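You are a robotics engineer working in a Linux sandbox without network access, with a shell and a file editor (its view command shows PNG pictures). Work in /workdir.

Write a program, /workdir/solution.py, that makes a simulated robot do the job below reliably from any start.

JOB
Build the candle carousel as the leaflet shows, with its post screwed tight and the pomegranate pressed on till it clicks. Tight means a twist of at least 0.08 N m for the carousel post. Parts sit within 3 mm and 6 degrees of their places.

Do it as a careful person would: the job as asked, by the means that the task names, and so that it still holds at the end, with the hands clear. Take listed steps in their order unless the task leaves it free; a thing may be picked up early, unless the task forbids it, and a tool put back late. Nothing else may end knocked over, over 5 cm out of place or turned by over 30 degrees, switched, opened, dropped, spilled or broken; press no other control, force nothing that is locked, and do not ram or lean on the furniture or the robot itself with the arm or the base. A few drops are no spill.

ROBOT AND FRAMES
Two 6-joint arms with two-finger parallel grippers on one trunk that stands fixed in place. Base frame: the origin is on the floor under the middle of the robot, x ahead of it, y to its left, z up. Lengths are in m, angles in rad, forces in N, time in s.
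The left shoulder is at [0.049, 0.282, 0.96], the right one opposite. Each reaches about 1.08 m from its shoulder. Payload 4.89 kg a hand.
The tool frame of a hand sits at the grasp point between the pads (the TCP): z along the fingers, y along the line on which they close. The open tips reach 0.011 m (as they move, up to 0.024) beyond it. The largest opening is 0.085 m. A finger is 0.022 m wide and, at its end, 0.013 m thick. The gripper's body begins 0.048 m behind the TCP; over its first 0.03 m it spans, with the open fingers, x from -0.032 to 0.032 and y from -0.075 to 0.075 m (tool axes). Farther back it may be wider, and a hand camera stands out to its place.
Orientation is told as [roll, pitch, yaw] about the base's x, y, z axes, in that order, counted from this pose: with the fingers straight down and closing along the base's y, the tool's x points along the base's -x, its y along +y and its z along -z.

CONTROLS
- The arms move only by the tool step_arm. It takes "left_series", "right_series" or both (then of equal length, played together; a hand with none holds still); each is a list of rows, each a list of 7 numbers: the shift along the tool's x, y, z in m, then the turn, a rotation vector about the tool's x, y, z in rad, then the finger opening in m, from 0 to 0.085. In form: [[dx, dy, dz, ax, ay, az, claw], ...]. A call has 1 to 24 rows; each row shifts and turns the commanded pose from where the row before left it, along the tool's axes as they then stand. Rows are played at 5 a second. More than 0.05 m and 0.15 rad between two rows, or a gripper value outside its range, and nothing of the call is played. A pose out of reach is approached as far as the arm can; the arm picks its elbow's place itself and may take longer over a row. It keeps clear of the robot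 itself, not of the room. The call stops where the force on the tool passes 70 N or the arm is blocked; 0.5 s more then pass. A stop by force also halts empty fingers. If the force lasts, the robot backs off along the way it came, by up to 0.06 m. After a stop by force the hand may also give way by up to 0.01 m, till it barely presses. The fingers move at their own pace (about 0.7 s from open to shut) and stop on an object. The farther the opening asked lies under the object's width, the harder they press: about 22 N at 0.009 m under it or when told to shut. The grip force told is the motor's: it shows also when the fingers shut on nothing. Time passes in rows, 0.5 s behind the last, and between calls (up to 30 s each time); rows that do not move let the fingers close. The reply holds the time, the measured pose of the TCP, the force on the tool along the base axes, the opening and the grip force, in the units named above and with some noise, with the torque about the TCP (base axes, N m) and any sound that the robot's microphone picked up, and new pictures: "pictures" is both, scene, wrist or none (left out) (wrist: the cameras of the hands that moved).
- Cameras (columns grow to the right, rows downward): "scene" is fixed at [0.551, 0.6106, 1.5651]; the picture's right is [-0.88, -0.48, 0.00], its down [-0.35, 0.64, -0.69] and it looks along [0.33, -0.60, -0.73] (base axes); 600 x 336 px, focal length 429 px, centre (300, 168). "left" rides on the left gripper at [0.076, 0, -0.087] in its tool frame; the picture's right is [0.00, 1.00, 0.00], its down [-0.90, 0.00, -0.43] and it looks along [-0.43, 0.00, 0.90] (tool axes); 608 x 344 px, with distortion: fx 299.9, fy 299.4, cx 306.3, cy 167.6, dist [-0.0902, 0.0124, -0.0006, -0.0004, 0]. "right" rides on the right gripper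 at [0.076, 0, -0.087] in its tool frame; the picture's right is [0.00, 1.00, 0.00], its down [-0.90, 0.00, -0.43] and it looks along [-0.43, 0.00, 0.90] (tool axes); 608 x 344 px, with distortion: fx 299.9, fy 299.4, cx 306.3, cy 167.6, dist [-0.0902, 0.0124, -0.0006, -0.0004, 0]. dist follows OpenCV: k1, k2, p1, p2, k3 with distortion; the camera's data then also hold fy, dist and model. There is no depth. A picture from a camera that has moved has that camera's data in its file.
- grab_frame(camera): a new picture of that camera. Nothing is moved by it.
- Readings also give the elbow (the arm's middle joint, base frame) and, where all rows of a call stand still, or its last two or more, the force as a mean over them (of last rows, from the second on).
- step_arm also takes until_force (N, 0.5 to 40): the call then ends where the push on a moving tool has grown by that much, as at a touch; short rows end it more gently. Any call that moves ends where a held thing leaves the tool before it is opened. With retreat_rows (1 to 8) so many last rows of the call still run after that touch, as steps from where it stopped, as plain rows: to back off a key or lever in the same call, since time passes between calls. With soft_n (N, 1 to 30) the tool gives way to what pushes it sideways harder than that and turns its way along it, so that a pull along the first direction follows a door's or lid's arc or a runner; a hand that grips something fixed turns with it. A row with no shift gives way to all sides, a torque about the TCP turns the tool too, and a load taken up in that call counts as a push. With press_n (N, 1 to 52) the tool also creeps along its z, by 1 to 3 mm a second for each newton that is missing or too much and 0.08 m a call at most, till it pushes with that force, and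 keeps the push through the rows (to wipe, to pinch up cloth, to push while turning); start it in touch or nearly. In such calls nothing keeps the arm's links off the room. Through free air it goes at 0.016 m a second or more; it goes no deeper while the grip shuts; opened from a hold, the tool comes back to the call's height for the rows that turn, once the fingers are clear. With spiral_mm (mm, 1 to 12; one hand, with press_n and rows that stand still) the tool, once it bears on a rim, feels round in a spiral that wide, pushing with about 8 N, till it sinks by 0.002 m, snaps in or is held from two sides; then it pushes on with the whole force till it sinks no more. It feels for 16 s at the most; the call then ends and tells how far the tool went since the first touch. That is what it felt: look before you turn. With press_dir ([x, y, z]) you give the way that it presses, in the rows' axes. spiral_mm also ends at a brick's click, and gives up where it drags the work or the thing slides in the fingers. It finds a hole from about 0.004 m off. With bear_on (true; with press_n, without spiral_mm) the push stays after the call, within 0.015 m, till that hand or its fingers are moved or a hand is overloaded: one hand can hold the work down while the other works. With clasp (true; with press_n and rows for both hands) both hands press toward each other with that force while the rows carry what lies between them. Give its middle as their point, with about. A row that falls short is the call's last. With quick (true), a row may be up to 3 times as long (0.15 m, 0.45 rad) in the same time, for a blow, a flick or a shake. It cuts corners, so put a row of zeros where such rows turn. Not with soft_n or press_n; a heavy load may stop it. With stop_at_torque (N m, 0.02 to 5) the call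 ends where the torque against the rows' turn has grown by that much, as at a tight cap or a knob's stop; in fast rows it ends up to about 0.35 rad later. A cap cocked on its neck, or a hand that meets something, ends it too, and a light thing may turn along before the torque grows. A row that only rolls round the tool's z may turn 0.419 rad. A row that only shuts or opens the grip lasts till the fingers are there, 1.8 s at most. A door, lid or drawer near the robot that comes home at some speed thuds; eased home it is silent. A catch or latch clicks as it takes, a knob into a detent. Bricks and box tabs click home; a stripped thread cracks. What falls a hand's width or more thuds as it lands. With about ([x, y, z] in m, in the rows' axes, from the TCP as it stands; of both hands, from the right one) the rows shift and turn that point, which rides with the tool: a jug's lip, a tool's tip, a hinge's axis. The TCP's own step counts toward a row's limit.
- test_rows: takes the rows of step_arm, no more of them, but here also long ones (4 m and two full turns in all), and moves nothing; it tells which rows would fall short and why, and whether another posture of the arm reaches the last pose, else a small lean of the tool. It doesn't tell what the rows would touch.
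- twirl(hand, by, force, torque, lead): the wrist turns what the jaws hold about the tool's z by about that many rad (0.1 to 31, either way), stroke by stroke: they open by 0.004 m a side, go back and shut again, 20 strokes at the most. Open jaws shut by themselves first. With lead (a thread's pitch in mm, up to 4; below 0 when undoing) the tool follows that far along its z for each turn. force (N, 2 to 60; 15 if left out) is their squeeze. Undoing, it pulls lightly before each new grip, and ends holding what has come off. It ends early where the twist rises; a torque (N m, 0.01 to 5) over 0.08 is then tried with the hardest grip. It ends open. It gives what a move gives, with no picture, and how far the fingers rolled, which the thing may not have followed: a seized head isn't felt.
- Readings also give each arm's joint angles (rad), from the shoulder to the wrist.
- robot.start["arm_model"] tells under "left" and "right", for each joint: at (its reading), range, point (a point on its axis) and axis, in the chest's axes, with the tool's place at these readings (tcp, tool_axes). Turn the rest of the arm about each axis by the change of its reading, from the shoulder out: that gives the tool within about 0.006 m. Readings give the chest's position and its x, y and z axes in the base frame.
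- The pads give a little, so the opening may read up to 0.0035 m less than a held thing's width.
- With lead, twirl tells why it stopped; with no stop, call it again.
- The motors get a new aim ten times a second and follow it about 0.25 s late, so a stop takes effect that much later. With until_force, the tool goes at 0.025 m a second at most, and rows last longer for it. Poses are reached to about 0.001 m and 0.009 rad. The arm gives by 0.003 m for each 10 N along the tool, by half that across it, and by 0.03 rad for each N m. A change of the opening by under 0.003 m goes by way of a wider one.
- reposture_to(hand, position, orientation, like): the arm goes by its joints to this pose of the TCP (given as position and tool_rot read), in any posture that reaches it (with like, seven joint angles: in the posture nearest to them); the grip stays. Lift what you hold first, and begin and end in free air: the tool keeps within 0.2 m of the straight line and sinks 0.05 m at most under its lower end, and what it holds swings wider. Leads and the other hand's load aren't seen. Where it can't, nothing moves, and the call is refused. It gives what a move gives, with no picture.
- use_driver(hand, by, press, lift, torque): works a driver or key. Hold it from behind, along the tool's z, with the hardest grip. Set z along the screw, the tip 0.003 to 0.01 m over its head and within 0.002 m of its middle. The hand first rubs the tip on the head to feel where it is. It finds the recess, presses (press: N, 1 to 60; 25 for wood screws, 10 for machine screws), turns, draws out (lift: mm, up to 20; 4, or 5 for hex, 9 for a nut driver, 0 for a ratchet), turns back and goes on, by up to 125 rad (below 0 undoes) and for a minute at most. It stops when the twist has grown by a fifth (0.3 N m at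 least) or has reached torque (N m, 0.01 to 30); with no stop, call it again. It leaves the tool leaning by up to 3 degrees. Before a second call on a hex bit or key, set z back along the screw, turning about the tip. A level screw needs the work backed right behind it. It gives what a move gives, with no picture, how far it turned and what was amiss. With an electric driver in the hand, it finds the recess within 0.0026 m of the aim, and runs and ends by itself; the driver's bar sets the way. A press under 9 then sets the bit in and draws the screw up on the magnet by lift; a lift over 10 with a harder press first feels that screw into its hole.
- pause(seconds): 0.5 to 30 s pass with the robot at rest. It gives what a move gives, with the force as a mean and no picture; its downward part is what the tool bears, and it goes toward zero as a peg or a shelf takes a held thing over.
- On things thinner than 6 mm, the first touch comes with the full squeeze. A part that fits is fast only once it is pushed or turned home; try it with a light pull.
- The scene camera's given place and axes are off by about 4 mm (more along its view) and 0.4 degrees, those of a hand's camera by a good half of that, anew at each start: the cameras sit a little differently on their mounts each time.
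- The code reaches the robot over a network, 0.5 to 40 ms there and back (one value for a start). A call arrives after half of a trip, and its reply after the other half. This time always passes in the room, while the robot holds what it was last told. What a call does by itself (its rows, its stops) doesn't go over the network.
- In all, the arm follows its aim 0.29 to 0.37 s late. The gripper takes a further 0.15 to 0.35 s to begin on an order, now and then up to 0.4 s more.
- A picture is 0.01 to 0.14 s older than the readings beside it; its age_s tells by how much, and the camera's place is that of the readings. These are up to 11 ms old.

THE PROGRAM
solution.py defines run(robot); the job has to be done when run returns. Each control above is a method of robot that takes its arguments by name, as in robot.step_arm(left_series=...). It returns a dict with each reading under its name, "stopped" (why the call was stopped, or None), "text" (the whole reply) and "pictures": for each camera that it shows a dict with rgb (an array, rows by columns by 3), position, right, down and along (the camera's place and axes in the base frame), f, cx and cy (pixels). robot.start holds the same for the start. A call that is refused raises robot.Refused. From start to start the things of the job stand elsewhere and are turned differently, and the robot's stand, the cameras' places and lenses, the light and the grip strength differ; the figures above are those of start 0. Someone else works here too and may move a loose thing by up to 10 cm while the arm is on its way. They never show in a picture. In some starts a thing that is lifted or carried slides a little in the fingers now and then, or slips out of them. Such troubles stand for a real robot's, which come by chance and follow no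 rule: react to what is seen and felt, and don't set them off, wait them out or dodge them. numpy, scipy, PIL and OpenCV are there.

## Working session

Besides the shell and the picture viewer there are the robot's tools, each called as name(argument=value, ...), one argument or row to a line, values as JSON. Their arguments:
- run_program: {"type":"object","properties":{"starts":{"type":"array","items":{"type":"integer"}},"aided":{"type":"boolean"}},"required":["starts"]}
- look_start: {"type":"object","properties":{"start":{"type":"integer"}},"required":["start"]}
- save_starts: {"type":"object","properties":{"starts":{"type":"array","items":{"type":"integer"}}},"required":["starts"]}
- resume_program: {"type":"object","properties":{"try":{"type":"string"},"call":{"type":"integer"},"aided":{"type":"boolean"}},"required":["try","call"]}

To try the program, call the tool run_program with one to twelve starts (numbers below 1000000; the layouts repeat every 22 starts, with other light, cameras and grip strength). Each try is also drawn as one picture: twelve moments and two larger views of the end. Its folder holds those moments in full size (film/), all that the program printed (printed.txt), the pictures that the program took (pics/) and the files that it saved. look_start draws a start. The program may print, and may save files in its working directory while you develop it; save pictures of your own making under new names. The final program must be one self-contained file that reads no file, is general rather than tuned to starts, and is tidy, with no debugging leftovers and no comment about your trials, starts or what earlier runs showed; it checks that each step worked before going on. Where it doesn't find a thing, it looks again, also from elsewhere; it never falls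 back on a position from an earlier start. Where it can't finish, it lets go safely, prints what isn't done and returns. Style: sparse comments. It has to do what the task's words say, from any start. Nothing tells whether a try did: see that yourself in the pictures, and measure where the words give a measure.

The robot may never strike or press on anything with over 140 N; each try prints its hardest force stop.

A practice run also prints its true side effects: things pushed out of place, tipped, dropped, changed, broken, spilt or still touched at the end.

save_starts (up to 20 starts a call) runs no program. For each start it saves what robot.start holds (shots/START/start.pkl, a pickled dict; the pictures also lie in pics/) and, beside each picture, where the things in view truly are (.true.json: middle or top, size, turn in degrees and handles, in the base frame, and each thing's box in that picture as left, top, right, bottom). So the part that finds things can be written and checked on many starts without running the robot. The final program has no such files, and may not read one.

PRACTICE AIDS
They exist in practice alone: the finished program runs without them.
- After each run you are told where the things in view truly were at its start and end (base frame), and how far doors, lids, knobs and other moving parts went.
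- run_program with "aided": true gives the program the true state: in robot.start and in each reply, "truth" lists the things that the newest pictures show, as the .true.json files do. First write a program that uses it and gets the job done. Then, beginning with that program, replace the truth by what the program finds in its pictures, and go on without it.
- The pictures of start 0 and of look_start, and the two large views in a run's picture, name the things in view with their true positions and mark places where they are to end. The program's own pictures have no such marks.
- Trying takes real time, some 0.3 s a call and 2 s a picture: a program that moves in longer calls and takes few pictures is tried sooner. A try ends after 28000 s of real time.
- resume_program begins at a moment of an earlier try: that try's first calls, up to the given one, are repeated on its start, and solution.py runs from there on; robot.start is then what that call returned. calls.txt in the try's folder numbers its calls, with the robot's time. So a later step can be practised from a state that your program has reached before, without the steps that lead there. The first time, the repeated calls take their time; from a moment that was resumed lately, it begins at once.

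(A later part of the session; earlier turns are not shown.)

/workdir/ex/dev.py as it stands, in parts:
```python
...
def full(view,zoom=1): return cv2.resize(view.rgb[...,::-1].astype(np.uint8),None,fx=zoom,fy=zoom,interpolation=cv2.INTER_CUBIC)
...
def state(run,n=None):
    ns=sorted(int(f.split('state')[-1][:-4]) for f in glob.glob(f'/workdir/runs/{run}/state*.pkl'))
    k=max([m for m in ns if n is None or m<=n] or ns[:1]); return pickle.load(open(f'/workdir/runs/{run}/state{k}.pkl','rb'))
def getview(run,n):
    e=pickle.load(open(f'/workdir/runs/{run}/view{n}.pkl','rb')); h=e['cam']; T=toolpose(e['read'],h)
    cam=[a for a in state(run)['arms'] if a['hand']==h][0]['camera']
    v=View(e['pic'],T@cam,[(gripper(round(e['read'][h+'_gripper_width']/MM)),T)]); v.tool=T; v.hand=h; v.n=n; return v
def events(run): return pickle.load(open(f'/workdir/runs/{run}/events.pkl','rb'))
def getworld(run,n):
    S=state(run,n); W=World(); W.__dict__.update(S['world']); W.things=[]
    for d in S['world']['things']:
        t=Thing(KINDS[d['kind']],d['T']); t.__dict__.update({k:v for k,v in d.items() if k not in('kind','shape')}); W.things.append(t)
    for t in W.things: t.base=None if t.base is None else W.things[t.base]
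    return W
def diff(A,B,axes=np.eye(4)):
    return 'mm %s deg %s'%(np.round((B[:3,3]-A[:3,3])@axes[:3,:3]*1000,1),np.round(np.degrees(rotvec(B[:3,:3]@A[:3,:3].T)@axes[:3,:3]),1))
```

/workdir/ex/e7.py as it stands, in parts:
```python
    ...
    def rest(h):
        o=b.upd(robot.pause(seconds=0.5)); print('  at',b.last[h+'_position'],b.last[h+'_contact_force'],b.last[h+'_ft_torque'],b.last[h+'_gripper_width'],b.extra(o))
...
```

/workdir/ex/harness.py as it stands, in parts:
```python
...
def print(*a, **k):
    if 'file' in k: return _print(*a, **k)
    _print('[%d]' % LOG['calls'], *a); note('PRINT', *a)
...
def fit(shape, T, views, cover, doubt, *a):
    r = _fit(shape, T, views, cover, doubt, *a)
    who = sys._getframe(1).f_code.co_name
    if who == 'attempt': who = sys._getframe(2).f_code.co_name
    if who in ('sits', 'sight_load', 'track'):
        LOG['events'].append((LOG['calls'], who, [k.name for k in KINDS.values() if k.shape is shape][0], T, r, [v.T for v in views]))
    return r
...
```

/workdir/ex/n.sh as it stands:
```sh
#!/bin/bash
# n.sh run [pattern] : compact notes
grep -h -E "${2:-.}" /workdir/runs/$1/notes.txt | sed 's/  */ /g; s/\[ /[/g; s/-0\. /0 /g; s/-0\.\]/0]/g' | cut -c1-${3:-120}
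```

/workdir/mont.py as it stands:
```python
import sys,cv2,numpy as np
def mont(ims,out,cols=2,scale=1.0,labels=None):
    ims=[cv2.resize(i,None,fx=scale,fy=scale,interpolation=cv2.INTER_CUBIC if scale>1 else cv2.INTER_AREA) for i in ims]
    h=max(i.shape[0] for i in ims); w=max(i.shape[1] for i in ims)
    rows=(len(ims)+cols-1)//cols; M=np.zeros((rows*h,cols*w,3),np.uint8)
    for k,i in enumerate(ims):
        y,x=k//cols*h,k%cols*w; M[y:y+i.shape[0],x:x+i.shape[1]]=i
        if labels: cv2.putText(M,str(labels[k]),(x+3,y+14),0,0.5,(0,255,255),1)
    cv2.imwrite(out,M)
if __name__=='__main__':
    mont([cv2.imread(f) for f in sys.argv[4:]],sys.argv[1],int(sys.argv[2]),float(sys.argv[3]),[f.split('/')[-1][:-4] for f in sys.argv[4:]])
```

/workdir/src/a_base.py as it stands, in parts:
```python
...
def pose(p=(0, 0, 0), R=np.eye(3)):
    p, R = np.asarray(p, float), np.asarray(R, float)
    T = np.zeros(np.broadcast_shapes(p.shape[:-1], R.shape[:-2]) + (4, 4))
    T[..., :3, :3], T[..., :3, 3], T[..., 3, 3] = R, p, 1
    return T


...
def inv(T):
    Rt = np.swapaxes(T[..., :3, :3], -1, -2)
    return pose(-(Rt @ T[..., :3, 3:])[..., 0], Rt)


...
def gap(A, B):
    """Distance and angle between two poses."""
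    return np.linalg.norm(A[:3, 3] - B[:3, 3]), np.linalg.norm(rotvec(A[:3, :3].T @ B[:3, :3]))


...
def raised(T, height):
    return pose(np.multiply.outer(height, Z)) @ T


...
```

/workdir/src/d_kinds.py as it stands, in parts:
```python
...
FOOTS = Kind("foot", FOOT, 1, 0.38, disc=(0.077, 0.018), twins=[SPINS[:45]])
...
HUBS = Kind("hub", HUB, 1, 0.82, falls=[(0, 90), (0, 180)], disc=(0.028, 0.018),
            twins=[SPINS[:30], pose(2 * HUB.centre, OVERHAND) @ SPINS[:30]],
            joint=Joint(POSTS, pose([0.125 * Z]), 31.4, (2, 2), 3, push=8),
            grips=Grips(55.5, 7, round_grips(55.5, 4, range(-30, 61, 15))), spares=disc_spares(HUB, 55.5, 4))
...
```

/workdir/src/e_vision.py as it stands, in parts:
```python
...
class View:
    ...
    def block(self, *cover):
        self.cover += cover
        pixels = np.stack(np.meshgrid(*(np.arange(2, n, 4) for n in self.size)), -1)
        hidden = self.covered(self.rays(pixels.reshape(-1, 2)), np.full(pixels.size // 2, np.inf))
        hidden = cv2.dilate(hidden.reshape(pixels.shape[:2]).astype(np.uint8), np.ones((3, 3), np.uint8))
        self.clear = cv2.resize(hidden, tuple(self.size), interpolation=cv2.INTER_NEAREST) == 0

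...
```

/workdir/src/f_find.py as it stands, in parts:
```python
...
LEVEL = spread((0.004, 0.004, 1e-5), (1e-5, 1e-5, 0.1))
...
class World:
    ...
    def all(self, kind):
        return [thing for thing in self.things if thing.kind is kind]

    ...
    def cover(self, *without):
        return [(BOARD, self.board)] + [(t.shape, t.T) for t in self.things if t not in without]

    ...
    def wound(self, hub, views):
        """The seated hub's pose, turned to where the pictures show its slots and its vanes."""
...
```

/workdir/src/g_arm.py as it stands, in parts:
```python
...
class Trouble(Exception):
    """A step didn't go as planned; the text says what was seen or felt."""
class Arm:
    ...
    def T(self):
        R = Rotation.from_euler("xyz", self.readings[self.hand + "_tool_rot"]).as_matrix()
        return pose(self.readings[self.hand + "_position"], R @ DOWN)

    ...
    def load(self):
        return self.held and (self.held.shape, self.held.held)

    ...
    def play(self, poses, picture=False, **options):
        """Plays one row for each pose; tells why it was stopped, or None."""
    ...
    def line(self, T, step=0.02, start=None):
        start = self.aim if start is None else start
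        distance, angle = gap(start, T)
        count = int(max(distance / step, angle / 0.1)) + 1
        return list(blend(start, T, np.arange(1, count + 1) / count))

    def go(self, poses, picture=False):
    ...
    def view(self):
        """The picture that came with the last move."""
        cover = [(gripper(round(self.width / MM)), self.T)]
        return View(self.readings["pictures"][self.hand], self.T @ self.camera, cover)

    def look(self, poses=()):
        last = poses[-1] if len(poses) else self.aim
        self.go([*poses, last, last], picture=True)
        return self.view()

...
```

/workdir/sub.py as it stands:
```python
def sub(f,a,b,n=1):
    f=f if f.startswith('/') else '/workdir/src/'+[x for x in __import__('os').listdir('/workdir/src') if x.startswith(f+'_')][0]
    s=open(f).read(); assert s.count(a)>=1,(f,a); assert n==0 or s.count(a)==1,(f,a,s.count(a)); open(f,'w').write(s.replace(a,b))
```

```bash
cd /workdir; ls runs | tail -12; sed -n '255,262p;293,299p' runs/021_start8/moves.txt | cut -c1-220; echo; sed -n '221,228p' runs/021_start13/moves.txt | cut -c1-220; ex/n.sh 021_start8 . | awk -F'[][]' '$2>=245 && $2<=305'; ex/n.sh 021_start13 . | awk -F'[][]' '$2>=205 && $2<=250'; cat ex/lj.py
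```

```text
world18.pkl
world19.pkl
world2.pkl
world20.pkl
world21.pkl
world3.pkl
world4.pkl
world5.pkl
world6.pkl
world7.pkl
world8.pkl
world9.pkl
255 step_arm right 2 {} t 740.0 [0.71, 0.0065, 0.9361] F [0.2, 0.9, 0.9] w 0.0078 
256 step_arm right 7 {'pictures': 'wrist'} t 742.0 [0.7084, 0.0074, 0.991] F [-0.5, 0.3, 0.0] w 0.0078 
257 step_arm right 11 {} t 746.0 [0.4406, -0.2869, 1.0804] F [-0.3, -0.2, -1.1] w 0.0078 
258 step_arm left 14 {'pictures': 'wrist'} t 749.5 [0.8435, 0.3769, 0.8292] F [0.1, -0.4, -0.7] w 0.0147 
259 step_arm left 4 {'pictures': 'wrist'} t 750.9 [0.8434, 0.3768, 0.8293] F [-0.5, -0.4, -0.3] w 0.0147 
260 step_arm left 3 {'pictures': 'wrist'} t 752.5 [0.8502, 0.3821, 0.8314] F [-0.1, -0.2, 0.3] w 0.0147 
261 step_arm left 5 {'until_force': 4} t 754.6 [0.856, 0.3775, 0.8101] F [0.3, -0.3, 0.3] w 0.0147 
262 step_arm left 9 {'until_force': 3} t 757.0 [0.864, 0.369, 0.7825] F [0.3, -0.5, -0.2] w 0.0147 
293 step_arm right 4 {} t 821.0 [0.977, -0.313, 0.8223] F [-0.4, -0.3, -0.9] w 0.0271 
294 step_arm right 13 {'pictures': 'wrist'} t 824.6 [0.7469, -0.0187, 0.9914] F [-1.0, 0.0, 0.0] w 0.0271 
295 step_arm right 5 {'pictures': 'wrist'} t 827.0 [0.7082, 0.0724, 0.988] F [0.3, 0.1, -0.8] w 0.0271 
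296 step_arm right 4 {'pictures': 'wrist'} t 828.4 [0.7083, 0.0723, 0.988] F [0.4, 0.4, -0.1] w 0.0271 
297 step_arm right 3 {'pictures': 'wrist'} t 829.9 [0.6982, 0.0839, 0.9948] F [-0.1, 0.3, -0.6] w 0.0271 
298 step_arm right 5 {'pictures': 'wrist'} t 832.2 [0.7471, -0.0249, 0.9979] F [0.1, 0.6, -0.7] w 0.0269 
299 step_arm right 4 {'pictures': 'wrist'} t 834.9 [0.7249, 0.0302, 0.9936] F [-0.2, 0.5, 0.3] w 0.0269 

221 step_arm left 2 {} t 619.7 [0.7473, 0.0038, 0.9362] F [-0.3, 0.2, -0.4] w 0.0082 
222 step_arm left 7 {'pictures': 'wrist'} t 621.7 [0.7469, 0.0024, 0.9915] F [-0.1, 1.3, -0.8] w 0.0082 
223 step_arm left 16 {} t 626.5 [0.4397, 0.2866, 1.0786] F [-0.4, 0.0, 0.3] w 0.0082 
224 step_arm right 13 {'pictures': 'wrist'} t 629.9 [0.7531, -0.2365, 0.8332] F [-0.2, 0.6, 0.3] w 0.0146 
225 step_arm right 4 {'pictures': 'wrist'} t 631.3 [0.753, -0.2364, 0.8336] F [0.5, 0.9, -0.1] w 0.0146 
226 step_arm right 3 {'pictures': 'wrist'} t 632.9 [0.7497, -0.2429, 0.8318] F [0.5, -0.7, 0.3] w 0.0146 
227 step_arm right 5 {'until_force': 4} t 634.9 [0.7415, -0.2543, 0.8097] F [-0.3, -0.2, 0.1] w 0.0146 
228 step_arm right 9 {'until_force': 3} t 637.3 [0.7354, -0.2652, 0.7833] F [-0.4, 1.3, -0.6] w 0.0146 
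[247] load 0.86 0.86 mm [-0.3 0.5 -1.2] deg [-0.2 0.3 0.1]
[248] load 0.87 0.88 mm [-0.1 0. 0.1] deg [-0.2 -0.1 0 ]
[248] track hub True 0.93 n 143 mm [0.5 -0.6 0.2] deg [0.2 -0.1 1.7]
[249] load 0.86 0.87 mm [0. 0.1 0.3] deg [-0.2 0.2 -0.1]
[254] insert vane True calls 5 end mm [-0.2 0.4 -1.2] deg [0.1 0.1 0.1]
[256] track hub True 0.80 n 34 mm [0.5 0.8 -0.5] deg [-0.4 -0.1 5.3]
[256] sits vane True 0.90 n 265 mm [0.9 -3.3 -0.7] deg [-1.4 -0.4 -4.1]
[256] take vane [0.873 0.377 0.744] tilt 31 left set 0 grip 37 pitch 0 skew 0.2 lean 24
[259] PRINT the left hand fell short
[259] take vane [0.873 0.377 0.744] tilt 31 left set 0 grip 37 pitch 0 skew 0.2 lean 24
[260] refit vane True offset 1.3 tilt 32
[269] load 0.85 0.85 mm [-0.6 0.7 -0.9] deg [-0.2 -0.5 0.1]
[270] load 0.90 0.89 mm [0. 0 0.2] deg [-0.2 0.1 0. ]
[270] track hub True 0.85 n 97 mm [-0.5 -0.1 0 ] deg [0.2 0.8 -2.5]
[271] load 0.88 0.87 mm [0.1 0 0.2] deg [-0.2 0.3 0. ]
[277] load 0.83 0.84 mm [0 0 0.4] deg [-0.2 0. 0 ]
[283] insert vane True calls 12 end mm [0.4 0.2 -0.1] deg [-0.4 0.1 0. ]
[285] track hub True 0.72 n 29 mm [-0.5 0. 0. ] deg [0.3 -1. 4.3]
[285] sits vane True 0.91 n 260 mm [0.9 -3. -1. ] deg [-0.9 0.5 -3.1]
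[285] take pomegranate [0.981 -0.313 0.756] tilt 0 right set 0 grip 3 pitch -15 skew 0.0 lean 15
[287] refit pomegranate True offset 0.4 tilt 0
[294] load 0.86 0.89 0.81 0.82 mm [-0.8 0 0.2] deg [0. 0. 0]
[296] PRINT the right hand fell short
[297] load 0.88 0.85 0.85 0.85 mm [0 -0.1 0. ] deg [0. 0. 0]
[298] load 0.81 0.84 0.52 0.58 mm [-0.3 -0.9 -2.7] deg [1.7 -0.9 -0.2]
[298] track hub True 0.81 n 84 mm [0.3 0. 0.3] deg [-0.5 0.4 -3.4]
[299] load 0.73 0.75 0.73 0.72 mm [0 0 0.] deg [0. 0 0]
[305] heard: snap
[305] insert pomegranate True calls 6 end mm [-0.3 -0.4 -0.3] deg [-0.3 0 0.1]
[212] load 0.91 0.90 mm [0 0.5 0.3] deg [-0.2 0.4 0. ]
[213] load 0.90 0.91 mm [0. 0 -0.1] deg [-0.2 0. 0.1]
[213] track hub True 0.92 n 195 mm [0.1 0.8 0.1] deg [0.5 -0.1 0.3]
[214] load 0.86 0.88 mm [-0.1 0.1 0.2] deg [-0.2 -0.1 -0.1]
[220] insert vane True calls 6 end mm [0.2 -0.3 -0.5] deg [-0.2 0. -0.1]
[222] track hub True 0.89 n 74 mm [0 0.3 -0.1] deg [-0.3 0.3 -0.3]
[222] sits vane True 0.94 n 272 mm [0.9 -0.3 0.1] deg [-1.4 -0.2 0.1]
[222] take vane [0.752 -0.279 0.749] tilt 28 right set 0 grip 40 pitch 0 skew 0.0 lean 28
[225] PRINT the right hand fell short
[225] take vane [0.752 -0.279 0.749] tilt 28 right set 0 grip 40 pitch 0 skew 0.0 lean 28
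[226] refit vane True offset 1.3 tilt 27
[233] load 0.79 0.23 mm [1.6 0.1 -1.5] deg [0 -0.2 0. ]
[234] load 0.85 0.20 mm [-0.8 0 1.4] deg [0 -0.8 0. ]
[234] track hub True 0.94 n 206 mm [0.4 -0.3 0.1] deg [-0.4 -0.6 -0.1]
[235] load 0.94 0.46 mm [0.1 -0.1 -0.7] deg [0. 0.9 0. ]
[241] load 0.85 0.54 mm [0.6 0. -0.8] deg [0. 0.3 0.1]
[247] load 0.85 0.85 mm [0.3 -0.1 -0.1] deg [0. -0.3 0. ]
from dev import *
ALLGRIPS=[g for k in STEPS for g in (k.grips,*k.spares)]
def getjob(run,n):
    S=state(run,n); read=S['read']; job=Job.__new__(Job); job.__dict__.update(S['rest']); W=job.world=getworld(run,n); job.arms=[]
    for d in S['arms']:
        a=Arm(None,d['hand'],read,W); a.__dict__.update({k:v for k,v in d.items() if k not in('robot','readings','world')}); a.held=None if a.held is None else W.things[a.held]; a.grips=None if a.grips is None else ALLGRIPS[a.grips]; job.arms.append(a)
    return job
```

```bash
cd /workdir/ex; cat dev.py; cat > d1.py <<'E'
from dev import *
import glob,re,sys
for run in sys.argv[1:]:
    ns=sorted(int(re.findall(r'state(\d+)',f)[0]) for f in glob.glob('/workdir/runs/%s/state*.pkl'%run))
    out=[]
    for n in ns:
        S=state(run,n); o=[]
        for d in S['arms']:
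            a=Arm(None,d['hand'],S['read'],None); g=gap(a.T,d['aim']); o.append('%.1f/%.0f'%(g[0]*1e3,g[1]*1e3))
        out.append('%d:%s'%(n,' '.join(o)))
    print(run,' | '.join(out))
E
python d1.py 021_start8 021_start13 021_start1
```

```text
import sys,pickle,glob,time,json,os
os.environ.setdefault('OPENBLAS_NUM_THREADS','1')
sys.path.insert(0,'/workdir')
for _f in sorted(glob.glob('/workdir/src/[a-y]_*.py')): exec(compile(open(_f).read(),_f,'exec'))
from mont import mont
np.set_printoptions(precision=3,suppress=True,linewidth=170)
def given(pic):
    u,_,v=np.linalg.svd(np.array([pic[k] for k in ("right","down","along")]).T); return pose(pic["position"],u@v)
def toolpose(read,h): return pose(read[h+'_position'],Rotation.from_euler('xyz',read[h+'_tool_rot']).as_matrix()@np.diag([-1.,1,-1]))
def dots(im,view,shape,T,zoom=1,org=(0,0),cover=(),reach=2,size=16,step=3.0):
    m=match_edges(view,shape,T,reach,cover,0,step)
    if m:
        P=view.project(apply(T,m['points'])); r=misfit(m,apply(T,m['points']))
        for p,w,e in zip(P,m['weight'],r):
            cv2.circle(im,tuple((((p-org+0.5)*zoom-0.5)*16).round().astype(int)),size,(255,0,0) if w<0.15 else (0,255,255) if abs(e)>0.6 else (0,255,0),-1,cv2.LINE_AA,4)
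def full(view,zoom=1): return cv2.resize(view.rgb[...,::-1].astype(np.uint8),None,fx=zoom,fy=zoom,interpolation=cv2.INTER_CUBIC)
def draw(view,shape,T,size=170,zoom=3,cover=(),reach=2):
    c=view.project(apply(T,shape.centre)); org=(c-size/2).round()
    im=cv2.resize(cv2.getRectSubPix(view.rgb[...,::-1].astype(np.uint8),(size,size),tuple(org+(size-1)/2)),None,fx=zoom,fy=zoom,interpolation=cv2.INTER_CUBIC)
    dots(im,view,shape,T,zoom,org,cover,reach); return im
def wire(im,view,shape,T,zoom=1,col=(0,255,0)):
    o=apply(inv(T),view.eye); e,t=shape.outline(o,0.003); a,b=shape.corners[e.T]; P=apply(T,a+t*(b-a))
    P=P[((P-view.eye)@view.T[:3,2])>0.01]
    for p in view.project(P):
        if abs(p).max()<2000: cv2.circle(im,tuple(((p+0.5)*zoom).astype(int)),1,col,-1)
def padmount(pics):
    V=[View(p,CAMERA) for p in pics]
    T,q,n=fit(gripper(85.2,5.1),np.eye(4),V,(),spread(0.003,0.003),(14,10,6,3,2,2))
    return inv(T)@CAMERA@PAD_BIAS,q
def load(run):
    L=pickle.load(open(f'/workdir/runs/{run}/log.pkl','rb')); return L
KINDS={k.name:k for k in (FOOTS,*STEPS,LEAFLETS)}
def state(run,n=None):
    ns=sorted(int(f.split('state')[-1][:-4]) for f in glob.glob(f'/workdir/runs/{run}/state*.pkl'))
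    k=max([m for m in ns if n is None or m<=n] or ns[:1]); return pickle.load(open(f'/workdir/runs/{run}/state{k}.pkl','rb'))
def getview(run,n):
    e=pickle.load(open(f'/workdir/runs/{run}/view{n}.pkl','rb')); h=e['cam']; T=toolpose(e['read'],h)
    cam=[a for a in state(run)['arms'] if a['hand']==h][0]['camera']
    v=View(e['pic'],T@cam,[(gripper(round(e['read'][h+'_gripper_width']/MM)),T)]); v.tool=T; v.hand=h; v.n=n; return v
def events(run): return pickle.load(open(f'/workdir/runs/{run}/events.pkl','rb'))
def getworld(run,n):
    S=state(run,n); W=World(); W.__dict__.update(S['world']); W.things=[]
    for d in S['world']['things']:
        t=Thing(KINDS[d['kind']],d['T']); t.__dict__.update({k:v for k,v in d.items() if k not in('kind','shape')}); W.things.append(t)
    for t in W.things: t.base=None if t.base is None else W.things[t.base]
    return W
def diff(A,B,axes=np.eye(4)):
    return 'mm %s deg %s'%(np.round((B[:3,3]-A[:3,3])@axes[:3,:3]*1000,1),np.round(np.degrees(rotvec(B[:3,:3]@A[:3,:3].T)@axes[:3,:3]),1))
021_start8 10:2.5/2 3.6/3 | 19:2.0/8 3.5/3 | 36:1.3/8 3.5/3 | 47:0.9/0 3.5/3 | 53:1.2/4 3.5/3 | 61:2.6/3 3.5/3 | 62:1.7/6 3.5/3 | 69:1.4/4 3.5/3 | 71:1.2/5 3.5/3 | 75:1.9/3 3.5/3 | 77:1.5/6 3.5/3 | 78:1.4/2 3.5/3 | 80:2.3/7 3.7/3 | 87:1.8/7 3.6/3 | 98:1.9/3 3.4/3 | 107:1.4/4 3.6/3 | 123:2.2/7 3.6/3 | 130:1.1/5 3.3/3 | 142:0.8/5 3.4/3 | 151:1.1/4 3.5/3 | 162:1.3/7 3.6/3 | 169:2.3/5 3.5/3 | 179:2.2/7 3.6/3 | 186:0.9/7 3.6/3 | 195:0.8/2 3.7/3 | 205:2.4/3 1.5/3 | 216:2.5/3 1.8/4 | 226:1.0/2 3.5/7 | 237:1.5/2 3.6/7 | 246:5.6/4 1.6/5 | 256:5.7/4 0.9/4 | 259:0.0/0 1.2/4 | 268:1.1/9 1.2/4 | 285:1.5/4 1.4/4 | 293:1.2/5 0.8/3 | 296:1.1/5 0.0/0 | 307:1.0/5 1.5/6 | 309:1.0/6 5.8/10
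021_start13 10:2.3/2 1.6/3 | 18:0.8/5 1.6/3 | 29:0.9/2 1.6/3 | 39:0.9/2 1.5/3 | 47:1.0/4 1.6/3 | 61:0.7/4 1.6/3 | 71:3.1/3 2.1/4 | 80:3.2/3 2.2/2 | 86:3.3/3 1.5/5 | 97:3.4/3 1.2/4 | 105:3.2/5 5.4/6 | 148:1.9/3 5.2/6 | 155:1.7/3 5.2/6 | 166:2.5/2 5.2/6 | 174:1.2/5 5.2/6 | 186:0.6/8 5.4/6 | 192:1.1/5 5.4/6 | 203:2.1/1 5.3/6 | 210:0.7/5 5.2/6 | 222:0.6/8 5.3/6 | 225:1.5/6 0.0/0 | 232:1.5/6 2.3/3 | 261:1.5/6 0.1/5 | 272:1.4/1 2.7/6 | 284:1.6/6 2.7/6 | 294:5.0/5 1.4/7 | 305:4.7/5 2.0/4 | 313:4.9/5 1.8/8 | 324:4.7/5 0.5/5 | 326:4.8/5 3.1/3
021_start1 10:2.7/1 0.9/2 | 16:0.3/6 0.8/2 | 27:0.8/3 0.8/2 | 38:1.6/0 0.8/2 | 44:1.2/2 0.8/2 | 55:1.1/2 0.7/2 | 61:1.7/4 0.7/2 | 74:2.1/3 0.8/2 | 82:0.8/5 0.7/2 | 93:1.5/7 0.8/2 | 100:1.1/6 0.8/2 | 111:1.6/1 0.8/2 | 119:1.2/4 0.8/2 | 127:2.5/5 0.8/2 | 136:1.1/5 2.4/1 | 139:1.5/6 5.2/2 | 147:1.4/6 5.2/2 | 158:0.8/8 5.2/2 | 165:2.0/2 5.2/2 | 175:1.6/4 5.2/2 | 185:3.1/5 2.7/5 | 195:3.1/5 0.8/9 | 204:0.7/7 4.4/10 | 213:1.5/5 4.4/10 | 220:3.1/2 4.4/10 | 234:1.5/4 4.4/10 | 244:2.4/5 1.8/4 | 255:2.4/5 1.9/3 | 261:2.4/5 1.6/7 | 272:2.5/5 0.8/2 | 274:2.6/5 3.1/9
```

```bash
cd /workdir; ex/n.sh 021_start6 . 110 | awk -F'[][]' '$2>=86 && $2<=135'; sed -n '97,125p' runs/021_start6/moves.txt | cut -c1-150;  sed -n '305,316p' runs/021_start6/moves.txt | cut -c1-150
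```

```text
[87] sits tealight True 0.86 n 88 mm [-0.9 -0.5 -0.1] deg [-0.6 1.3 0.9]
[87] take tealight [0.884 0.395 0.743] tilt 17 left set 0 grip 1 pitch -20 skew 0.0 lean 3
[88] refit tealight True offset 2.0 tilt 17
[95] load 0.89 0.88 0.84 0.82 mm [0.1 0.6 -1.5] deg [0. 0. 0]
[96] load 0.79 0.80 0.73 0.72 mm [0.1 -0.1 0 ] deg [0. 0. 0]
[96] track foot True 0.68 n 311 mm [0.2 0.4 0. ] deg [0 0 0.1]
[97] load 0.88 0.90 0.86 0.84 mm [-0.1 0.1 0. ] deg [0. 0. 0]
[102] load 0.86 0.86 0.83 0.81 mm [0. 0 0] deg [0. 0. 0]
[106] load 0.86 0.87 0.84 0.82 mm [0 0 0.] deg [0. 0. 0]
[109] load 0.87 0.86 0.84 0.84 mm [0 0. 0.] deg [0. 0. 0]
[112] load 0.87 0.85 0.81 0.80 mm [0. 0 0] deg [0. 0. 0]
[116] load 0.87 0.87 0.86 0.84 mm [0 0 0.] deg [0. 0. 0]
[122] load 0.86 0.85 0.85 0.82 mm [0. 0 0] deg [0. 0. 0]
[125] load 0.85 0.85 0.85 0.82 mm [0 0 0.] deg [0. 0. 0]
[131] load 0.86 0.85 0.85 0.84 mm [0. 0 0] deg [0. 0. 0]
[135] load 0.87 0.86 0.85 0.83 mm [0. 0. 0] deg [0. 0. 0]
97 step_arm left 6 {'pictures': 'wrist'} t 365.7 [0.6933, -0.0049, 0.8209] F [0.4, -0.1, 0.3] w 0.0378 
98 step_arm left 9 {'until_force': 3} t 368.9 [0.6939, -0.0058, 0.7915] F [1.2, 0.6, -0.6] w 0.0378 
99 step_arm left 4 {'until_force': 3} t 370.3 [0.6935, -0.0058, 0.7913] F [-0.1, 0.3, -1.2] w 0.0378 
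100 step_arm left 4 {'until_force': 3} t 371.7 [0.693, -0.0055, 0.79] F [0.6, 1.1, -0.2] w 0.0378 
101 step_arm left 6 {'until_force': 2} t 373.3 [0.6932, -0.0053, 0.7881] F [-0.1, 0.5, 1.0] w 0.0378 stopped in row 5 (left hand): the force on the to
102 step_arm left 4 {'pictures': 'wrist'} t 374.8 [0.6934, -0.0052, 0.794] F [0.3, -0.5, -0.5] w 0.0378 
103 step_arm left 4 {'until_force': 3} t 376.9 [0.6918, -0.0062, 0.7908] F [-1.0, 0.1, -0.4] w 0.0378 
104 step_arm left 4 {'until_force': 3} t 378.3 [0.6924, -0.0057, 0.7917] F [0.0, -0.5, -1.1] w 0.0378 
105 step_arm left 6 {'until_force': 2} t 379.6 [0.6922, -0.0052, 0.7889] F [0.9, -0.2, 0.1] w 0.0378 stopped in row 4 (left hand): the force on the to
106 step_arm left 4 {'pictures': 'wrist'} t 381.1 [0.6918, -0.0055, 0.7939] F [0.6, 0.2, 0.2] w 0.0378 
107 step_arm left 4 {'until_force': 3} t 383.2 [0.6941, -0.0054, 0.7906] F [0.2, 0.1, -0.3] w 0.0378 
108 step_arm left 6 {'until_force': 2} t 385.1 [0.6943, -0.0062, 0.7881] F [0.3, 0.2, -0.4] w 0.0378 stopped in row 6 (left hand): the force on the to
109 step_arm left 4 {'pictures': 'wrist'} t 386.5 [0.6948, -0.0049, 0.7928] F [0.3, -0.1, -0.2] w 0.0378 
110 step_arm left 4 {'until_force': 3} t 388.6 [0.6933, -0.0045, 0.7907] F [-0.4, -0.1, -0.1] w 0.0378 
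111 step_arm left 6 {'until_force': 2} t 390.2 [0.6937, -0.0047, 0.7882] F [0.3, -0.4, 0.4] w 0.0378 stopped in row 6 (left hand): the force on the to
112 step_arm left 4 {'pictures': 'wrist'} t 391.7 [0.6942, -0.0039, 0.794] F [1.1, -0.8, -0.1] w 0.0378 
113 step_arm left 4 {'until_force': 3} t 393.8 [0.6938, -0.0064, 0.7905] F [0.1, 0.3, -0.2] w 0.0378 
114 step_arm left 4 {'until_force': 3} t 395.2 [0.6928, -0.0066, 0.7914] F [-0.4, 0.0, -0.3] w 0.0378 
115 step_arm left 6 {'until_force': 2} t 397.0 [0.6937, -0.0071, 0.7883] F [1.1, -0.1, 1.1] w 0.0378 stopped in row 6 (left hand): the force on the to
116 step_arm left 4 {'pictures': 'wrist'} t 398.4 [0.6933, -0.0061, 0.7944] F [0.2, -0.3, -0.2] w 0.0378 
117 step_arm left 4 {'until_force': 3} t 400.6 [0.6922, -0.0056, 0.7921] F [0.0, -0.2, -0.6] w 0.0378 
118 step_arm left 4 {'until_force': 3} t 402.0 [0.6914, -0.0063, 0.7911] F [0.6, 0.0, -0.9] w 0.0378 
119 step_arm left 4 {'until_force': 3} t 403.4 [0.6913, -0.0063, 0.7912] F [0.0, -1.1, -0.8] w 0.0378 
120 step_arm left 4 {'until_force': 3} t 404.9 [0.6919, -0.0046, 0.791] F [-0.5, -0.9, -0.3] w 0.0378 
121 step_arm left 6 {'until_force': 2} t 406.4 [0.6918, -0.0054, 0.7889] F [0.2, -0.7, -0.5] w 0.0378 stopped in row 5 (left hand): the force on the t
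122 step_arm left 4 {'pictures': 'wrist'} t 407.8 [0.6927, -0.0048, 0.794] F [0.2, -0.3, 0.2] w 0.0378 
123 step_arm left 4 {'until_force': 3} t 409.9 [0.6952, -0.0057, 0.7914] F [0.8, -0.1, -0.6] w 0.0378 
124 step_arm left 6 {'until_force': 2} t 411.3 [0.6948, -0.0058, 0.7886] F [-0.8, 0.0, 0.7] w 0.0378 stopped in row 4 (left hand): the force on the to
125 step_arm left 4 {'pictures': 'wrist'} t 412.7 [0.6951, -0.006, 0.7948] F [-1.1, 0.3, -0.6] w 0.0378 
305 step_arm left 17 {'pictures': 'wrist'} t 735.7 [0.6899, -0.0555, 0.8241] F [0.2, 0.1, 0.2] w 0.0369 
306 step_arm left 4 {'pictures': 'wrist'} t 737.7 [0.692, -0.0064, 0.8233] F [0.0, -0.3, 0.2] w 0.0369 
307 step_arm left 3 {'pictures': 'wrist'} t 740.1 [0.6918, -0.0055, 0.8234] F [0.1, -0.2, -0.5] w 0.0369 
308 step_arm left 9 {'until_force': 3} t 743.0 [0.692, -0.0054, 0.7937] F [-0.1, -0.6, -0.2] w 0.0369 
309 step_arm left 4 {'until_force': 3} t 744.4 [0.6919, -0.0053, 0.7947] F [-0.6, 0.7, -0.4] w 0.0369 
310 step_arm left 6 {'until_force': 2} t 746.2 [0.6922, -0.0054, 0.7885] F [0.0, 0.1, -0.2] w 0.0369 
311 step_arm left 3 {'until_force': 5} t 747.5 [0.6922, -0.0054, 0.7881] F [-0.3, 0.6, 0.2] w 0.0369 stopped in row 3 (left hand): the force on the to
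312 step_arm left 2 {} t 748.9 [0.6926, -0.0061, 0.788] F [0.4, 0.5, -0.4] w 0.0439 
313 step_arm left 7 {'pictures': 'wrist'} t 751.0 [0.6729, -0.0047, 0.8408] F [0.0, -0.4, -0.4] w 0.0439 
314 step_arm left 16 {'pictures': 'wrist'} t 756.2 [0.8629, 0.0903, 0.8181] F [0.2, 0.5, -0.3] w 0.07 
315 step_arm left 6 {'until_force': 4} t 758.9 [0.863, 0.0907, 0.793] F [0.0, 0.4, 0.7] w 0.07 
316 step_arm left 9 {'until_force': 3} t 761.3 [0.8638, 0.0905, 0.763] F [0.4, -0.3, 1.0] w 0.07 
```

```bash
cd /workdir/ex; cat > e1.py <<'E'
from dev import *
run=sys.argv[1]; ns=list(map(int,sys.argv[2:]))
for e in events(run):
    if e[0] in ns and e[1]=='sight_load':
        v=getview(run,e[0]); T=e[4][0]
        print(e[0],e[2],'%.2f %.0f'%e[4][1:],'in tool',(inv(v.tool)@T)[:3,3]*1e3,'axis in tool',np.degrees((inv(v.tool)@T)[:2,2]),'world axis',np.degrees(T[:2,2]))
E
python e1.py 021_start6 95 96 97 102 307; cat s2.py; grep -n "tealight" /workdir/runs/021_start6/printed.txt | head
```

```text
95 tealight 0.89 127 in tool [10.566  0.629 24.62 ] axis in tool [-20.48    0.202] world axis [0.921 0.135]
95 tealight 0.88 121 in tool [ 9.5    0.727 26.278] axis in tool [-21.081   0.073] world axis [ 1.493 -0.19 ]
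95 tealight 0.84 117 in tool [ 9.071  0.619 26.437] axis in tool [-19.712   0.   ] world axis [0.08 0.2 ]
95 tealight 0.82 111 in tool [ 7.56   0.546 28.504] axis in tool [-19.712   0.   ] world axis [0.08 0.2 ]
96 tealight 0.79 111 in tool [10.87   0.692 24.33 ] axis in tool [-20.77    0.215] world axis [1.221 0.05 ]
96 tealight 0.80 114 in tool [10.691  0.611 24.641] axis in tool [-20.706   0.205] world axis [1.153 0.062]
96 tealight 0.73 102 in tool [ 9.521  0.603 25.876] axis in tool [-19.712   0.   ] world axis [0.08 0.2 ]
96 tealight 0.72 102 in tool [ 9.199  0.536 26.39 ] axis in tool [-19.712   0.   ] world axis [0.08 0.2 ]
97 tealight 0.88 126 in tool [10.846  0.654 24.289] axis in tool [-20.588   0.195] world axis [1.029 0.092]
97 tealight 0.90 127 in tool [10.593  0.543 24.621] axis in tool [-20.473   0.332] world axis [0.955 0.261]
97 tealight 0.86 121 in tool [ 9.576  0.603 25.742] axis in tool [-19.712   0.   ] world axis [0.08 0.2 ]
97 tealight 0.84 117 in tool [ 9.112  0.616 26.421] axis in tool [-19.712   0.   ] world axis [0.08 0.2 ]
102 tealight 0.86 122 in tool [10.292  0.522 25.041] axis in tool [-20.435   0.23 ] world axis [0.884 0.176]
102 tealight 0.86 118 in tool [ 9.03   0.549 26.909] axis in tool [-20.846   0.192] world axis [1.29  0.002]
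102 tealight 0.83 117 in tool [ 9.507  0.563 25.841] axis in tool [-19.712   0.   ] world axis [0.08 0.2 ]
102 tealight 0.81 114 in tool [ 9.119  0.586 26.418] axis in tool [-19.712   0.   ] world axis [0.08 0.2 ]
307 tealight 0.98 123 in tool [ 8.863 -0.04  29.841] axis in tool [-20.171   0.024] world axis [0.502 0.005]
307 tealight 0.54 59 in tool [ 3.155  0.768 32.377] axis in tool [-9.596 -0.221] world axis [-10.412   0.164]
307 tealight 0.98 120 in tool [ 8.894 -0.028 29.62 ] axis in tool [-19.7   0. ] world axis [0. 0.]
307 tealight 0.98 121 in tool [ 8.757 -0.027 29.821] axis in tool [-19.7   0. ] world axis [0. 0.]
from dev import *
import types
rec=[]; _fit=fit
def fit(*a):
    r=_fit(*a); rec.append(r); return r
kinds=sys.argv[1].split(',')
for run in sys.argv[2:]:
    seen=set(); last=None
    for e in events(run):
        if e[1]!='sight_load' or e[0] in seen or e[2][:3] not in kinds: continue
        seen.add(e[0]); v=getview(run,e[0]); t=Thing(KINDS[e[2]],e[3])
        if last and e[0]==last[0]+1: t.T=v.tool@last[1]
        t.held=H=inv(v.tool)@t.T; arm=types.SimpleNamespace(held=t,T=v.tool); rec.clear()
        try: Job.sight_load(None,arm,v)
        except Trouble as x: print(x)
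        last=e[0],t.held
        if offset(t.kind,H,t.held)>0.0008 or e[2][:3]=='pom': print(run[4:],e[0],e[2][:4],' '.join('%.2f/%.0f'%r[1:] for r in rec),diff(H,t.held))
1:[157] the tealight didn't go in
2:[224] the tealight didn't go in
3:[293] the tealight didn't go in
```

```bash
cd /workdir; ls runs/021_start6 | grep -v -E "view|state"; python - <<'E'
import json,glob
for f in glob.glob('/workdir/shots/6/pics/*scene*.true.json')+glob.glob('/workdir/shots/6/*.true.json'):
    d=json.load(open(f)); 
    for t in (d if isinstance(d,list) else d.get('things',d)):
        if 'tea' in str(t)[:80]: print(str(t)[:250])
    break
E
ex/n.sh 021_start6 'take tea|refit tea|found' 140
```

```text
calls.txt
events.pkl
film
film.png
moves.txt
notes.txt
pics
printed.txt
solution.py
{'name': 'red tealight', 'centre': [0.801, 0.366, 0.751], 'size': [0.038, 0.038, 0.024], 'yaw': -148.0, 'tilt': 0, 'foot_top_z': [0.739, 0.763], 'box': [260, 200, 269, 207]}
{'name': 'red tealight', 'centre': [0.885, 0.396, 0.746], 'size': [0.038, 0.038, 0.024], 'yaw': 9.0, 'tilt': 17, 'foot_top_z': [0.729, 0.764], 'box': [241, 198, 250, 207]}
{'name': 'red tealight', 'centre': [0.817, -0.21, 0.751], 'size': [0.038, 0.038, 0.024], 'yaw': 12.0, 'tilt': 0, 'foot_top_z': [0.739, 0.763], 'box': [315, 143, 322, 149]}
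{'name': 'red tealight', 'centre': [0.874, -0.016, 0.751], 'size': [0.038, 0.038, 0.024], 'yaw': -92.0, 'tilt': 0, 'foot_top_z': [0.739, 0.763], 'box': [288, 157, 295, 163]}
[35] take tealight [0.874 -0.016 0.747] tilt 0 left set 0 grip 1 pitch -20 skew 0.0 lean 20
[36] refit tealight True offset 0.4 tilt 0
[49] take tealight [0.817 -0.21 0.747] tilt 0 right set 0 grip 4 pitch 10 skew 0.0 lean 10
[51] refit tealight True offset 0.7 tilt 0
[68] take tealight [0.8 0.367 0.747] tilt 0 left set 0 grip 4 pitch 10 skew 0.0 lean 10
[70] refit tealight True offset 1.0 tilt 0
[87] take tealight [0.884 0.395 0.743] tilt 17 left set 0 grip 1 pitch -20 skew 0.0 lean 3
[88] refit tealight True offset 2.0 tilt 17
[297] refit tealight True offset 0.6 tilt 0
[297] take tealight [0.87 -0.057 0.747] tilt 0 left set 0 grip 1 pitch -20 skew 0.0 lean 20
[298] refit tealight True offset 0.0 tilt 0
```

```bash
cd /workdir/ex; ./n.sh 021_start12 . 110 | tail -28
```

```text
[253] track foot True 0.48 n 29 mm [-0.1 0.8 0 ] deg [0. 0. 0.9]
[253] PRINT the hub isn't seen where it was
[254] load 0.59 0.64 0.69 0.68 mm [0. 0. 0.1] deg [0. 0 0.]
[255] load 0.70 0.67 0.68 0.67 mm [0. 0 0.] deg [0. 0 0]
[255] track hub True 0.89 n 39 mm [-0.2 0.2 -0.7] deg [0 0 -3.6]
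[256] load 0.71 0.67 0.71 0.65 mm [0. 0.1 0.1] deg [0. 0 0.]
[262] heard: snap
[262] insert pomegranate True calls 6 end mm [-0.4 0.1 0 ] deg [0.1 0.3 0. ]
[264] track hub True 0.77 n 36 mm [-0.2 0. 0.1] deg [0.1 0 3.2]
[264] sits pomegranate True 0.75 n 44 mm [-0.4 0.2 0. ] deg [0.9 -0.9 -0.6]
[265] track hub False 0.77 n 12 mm [0. 0. 0.] deg [0. 0. 0.]
[265] sits vane True 0.90 n 102 mm [-0.2 -1.6 0.5] deg [-0.6 0.6 -1.2]
[265] track hub False 0.77 n 12 mm [0. 0. 0.] deg [0. 0. 0.]
[265] sits vane True 0.87 n 104 mm [-0.2 -1.5 0.9] deg [0.9 0.3 -1.3]
[265] track hub False 0.77 n 12 mm [0. 0. 0.] deg [0. 0. 0.]
[265] sits vane True 0.91 n 173 mm [-0.1 -1.3 -0.2] deg [-0.9 -0.3 -1.3]
[265] track hub False 0.77 n 12 mm [0. 0. 0.] deg [0. 0. 0.]
[265] sits vane True 0.95 n 176 mm [-0.1 -2.2 0.7] deg [0 0.3 -1.6]
[265] track hub False 0.77 n 12 mm [0. 0. 0.] deg [0. 0. 0.]
[265] sits vane True 0.90 n 134 mm [0.1 -1.3 0.3] deg [-0.7 -0.1 -1.2]
[265] track hub False 0.77 n 12 mm [0. 0. 0.] deg [0. 0. 0.]
[265] sits pomegranate True 0.71 n 31 mm [-0.6 0.4 0.5] deg [0.2 -0.8 -1.1]
[265] sits tealight True 0.95 n 44 mm [0. 0.9 0.3] deg [-0.2 -0.3 -0.2]
[265] sits tealight True 0.82 n 20 mm [0.6 -0.6 -0.3] deg [1.4 1.9 -0.6]
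[265] track hub False 0.77 n 12 mm [0. 0. 0.] deg [0. 0. 0.]
[265] sits vane True 0.91 n 152 mm [0.5 -1.1 -0.3] deg [-0.7 1.4 -0.7]
[266] PRINT The carousel is built.
[266] PRINT cpu 147 s, time 803.1
```

```bash
cd /workdir/ex; ./n.sh 021_start12 . 110 | awk -F'[][]' '$2>=238 && $2<=254'; cat > e2.py <<'E'
from dev import *
run=sys.argv[1]; n=int(sys.argv[2]); ims=[]
for pair in sys.argv[3:]:
    V=[getview(run,int(k)) for k in pair.split(',')]
    W=getworld(run,n); held=[t for t in W.things if t.held is not None][0]
    for v in V: v.block((held.shape,v.tool@held.held))
    for kind in (HUBS,FOOTS):
        W=getworld(run,n); b=W.all(kind)[0]; T=b.T
        T2,s,c=fit(b.shape,W.wound(b,V) if kind is HUBS else T,V,W.cover(b),LEVEL,(7,5,3,2,2)); print(pair,kind.name,'%.2f %.0f'%(s,c),diff(T,T2))
    ims+=[full(v) for v in V]
cv2.imwrite('/workdir/v.png',np.vstack([np.hstack(ims[k:k+2]) for k in range(0,len(ims),2)]))
E
```

```text
[238] insert vane True calls 4 end mm [-0.4 -0.9 -1.1] deg [-0.1 -0.1 -0.2]
[240] track hub False 0.81 n 23 mm [0. 0. 0.] deg [0. 0. 0.]
[240] sits vane True 0.87 n 255 mm [-0.1 -1.2 -0.7] deg [-2.2 -0.2 -0.8]
[240] take pomegranate [0.847 -0.052 0.765] tilt 0 left set 0 grip 8 pitch 60 skew 0.0 lean 60
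[242] refit pomegranate True offset 0.5 tilt 0
[249] load 0.73 0.76 0.69 0.71 mm [0.1 0 0.1] deg [0. 0 0.]
[250] load 0.63 0.70 0.73 0.71 mm [0 0.1 0 ] deg [0 0 0]
[250] track hub False 0.83 n 14 mm [0. 0. 0.] deg [0. 0. 0.]
[250] PRINT the hub isn't seen where it was
[251] load 0.69 0.52 0.69 0.69 mm [0 0 0] deg [0. 0 0]
[252] load 0.69 0.77 0.74 0.73 mm [0. 0. 0.] deg [0. 0 0.]
[252] track hub False 0.80 n 20 mm [0. 0. 0.] deg [0. 0. 0.]
[253] track foot True 0.48 n 29 mm [-0.1 0.8 0 ] deg [0. 0. 0.9]
[253] PRINT the hub isn't seen where it was
[254] load 0.59 0.64 0.69 0.68 mm [0. 0. 0.1] deg [0. 0 0.]
```

```bash
cd /workdir/ex; python e2.py 021_start12 249 249,250 251,252 254,255 && echo ok
```

```text
249,250 hub 0.87 16 mm [-0.6  0.8 -0.7] deg [-0.2  0.4 -4.4]
249,250 foot 0.63 27 mm [-0.  -0.4  0. ] deg [-0.   0.  -0.1]
251,252 hub 0.87 21 mm [ 0.1  0.7 -0.7] deg [-0.2  0.4 -5.7]
251,252 foot 0.69 25 mm [-0.4  0.7 -0. ] deg [-0.   0.   1.3]
254,255 hub 0.89 31 mm [-0.1  0.9 -0.7] deg [-0.2  0.4 -3.9]
254,255 foot 0.77 28 mm [-0.3  0.5  0. ] deg [-0.   0.   0.9]
ok
```

View /workdir/v.png

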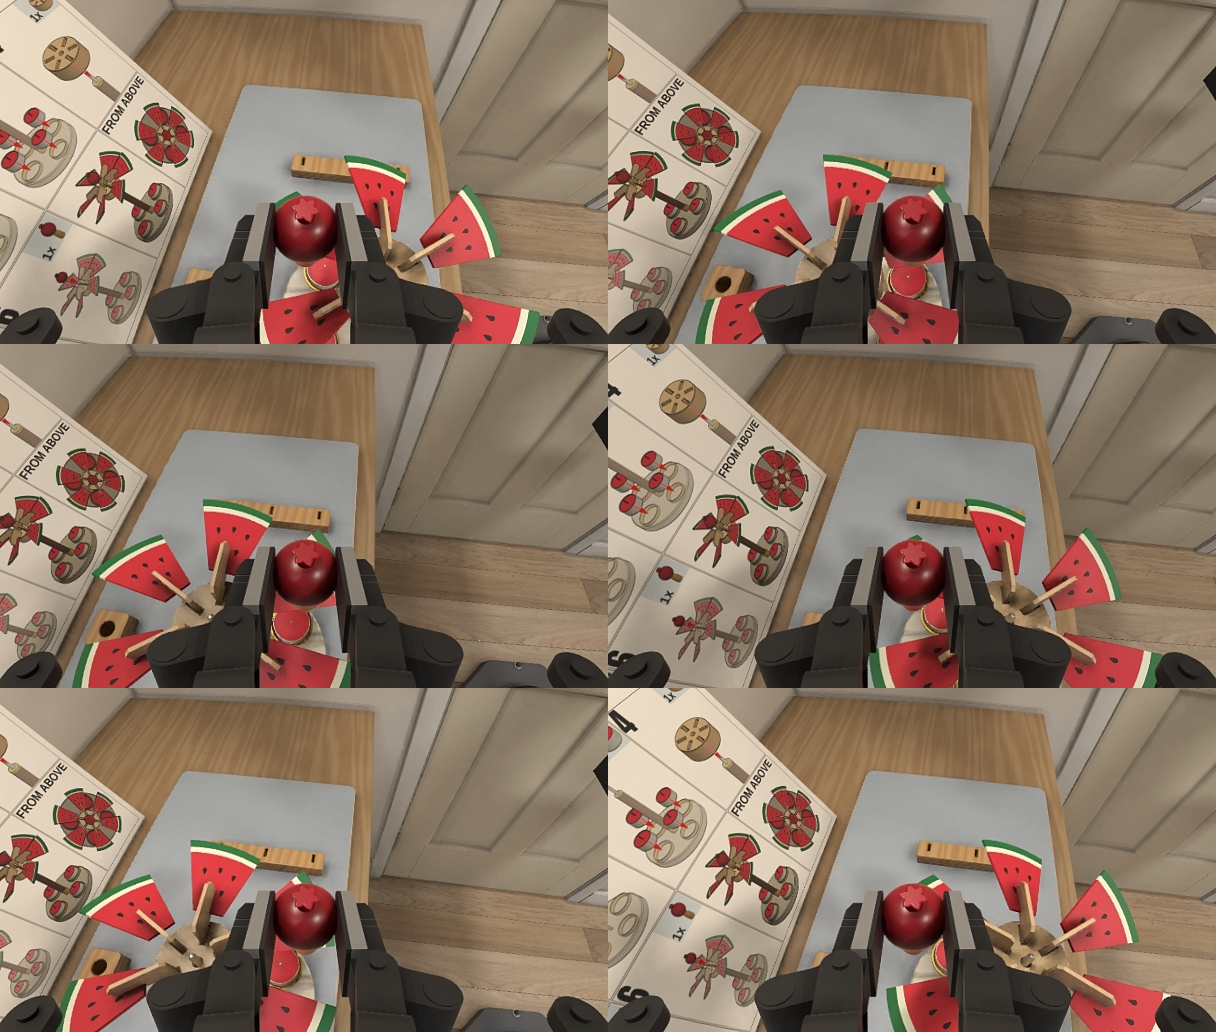

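```bash
cd /workdir; cat sub.py; python - <<'E'
from sub import sub
sub('g','''    def go(self, poses, picture=False):
        for rows in (poses, [poses[-1]] * 4):
            stopped = self.play(rows, picture)
            if stopped:
                raise Trouble(f"the {self.hand} hand didn't get there: {stopped}")
            if np.less(gap(self.T, self.aim), (0.006, 0.04)).all():
                return
        self.aim = self.T
        raise Trouble(f"the {self.hand} hand fell short")
''','''    def go(self, poses, picture=False):
        """Plays rows to their end; a hand that lags is waited for, one that has drifted is led back."""
        goal = poses[-1]
        for waited in range(3):
            stopped = self.play(poses, picture)
            if stopped:
                raise Trouble(f"the {self.hand} hand didn't get there: {stopped}")
            if np.less(gap(self.T, goal), (0.006, 0.04)).all():
                return
            if waited:
                self.aim = self.T
            poses = self.line(goal) + [goal] * 3
        raise Trouble(f"the {self.hand} hand fell short")
''')
sub('g','''    def look(self, poses=()):
        last = poses[-1] if len(poses) else self.aim
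        self.go([*poses, last, last], picture=True)
        return self.view()
''','''    def look(self, poses):
        """Plays rows and gives a picture from the hand at rest."""
        self.go([*poses, poses[-1], poses[-1]], picture=True)
        if gap(self.T, self.aim)[0] > 0.0015:
            self.aim = pose(self.T[:3, 3], self.aim[:3, :3])
        return self.view()
''')
sub('i','''            thing.tries += 1
            arm.go(arm.line(raised(arm.aim, 0.03)))''','''            thing.tries += 2
            arm.go(arm.line(raised(arm.aim, 0.03)))''')
E
grep -n "look()" src/*; awk 'length>120 {print FILENAME": "FNR": "length}' src/*; python -m pyflakes --version; python -m pycodestyle --version
```

```text
def sub(f,a,b,n=1):
    f=f if f.startswith('/') else '/workdir/src/'+[x for x in __import__('os').listdir('/workdir/src') if x.startswith(f+'_')][0]
    s=open(f).read(); assert s.count(a)>=1,(f,a); assert n==0 or s.count(a)==1,(f,a,s.count(a)); open(f,'w').write(s.replace(a,b))
src/c_parts.py: 18: 125
src/c_parts.py: 19: 123
src/c_parts.py: 47: 126
src/c_parts.py: 51: 123
src/d_kinds.py: 65: 123
src/d_kinds.py: 105: 122
src/d_kinds.py: 116: 125
src/e_vision.py: 27: 121
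src/f_find.py: 177: 131
src/f_find.py: 237: 131
src/f_find.py: 257: 127
src/h_plan.py: 112: 123
src/i_job.py: 125: 123
src/i_job.py: 133: 125
src/i_job.py: 184: 124
src/i_job.py: 240: 126
python3.13: No module named pyflakes
python3.13: No module named pycodestyle
```

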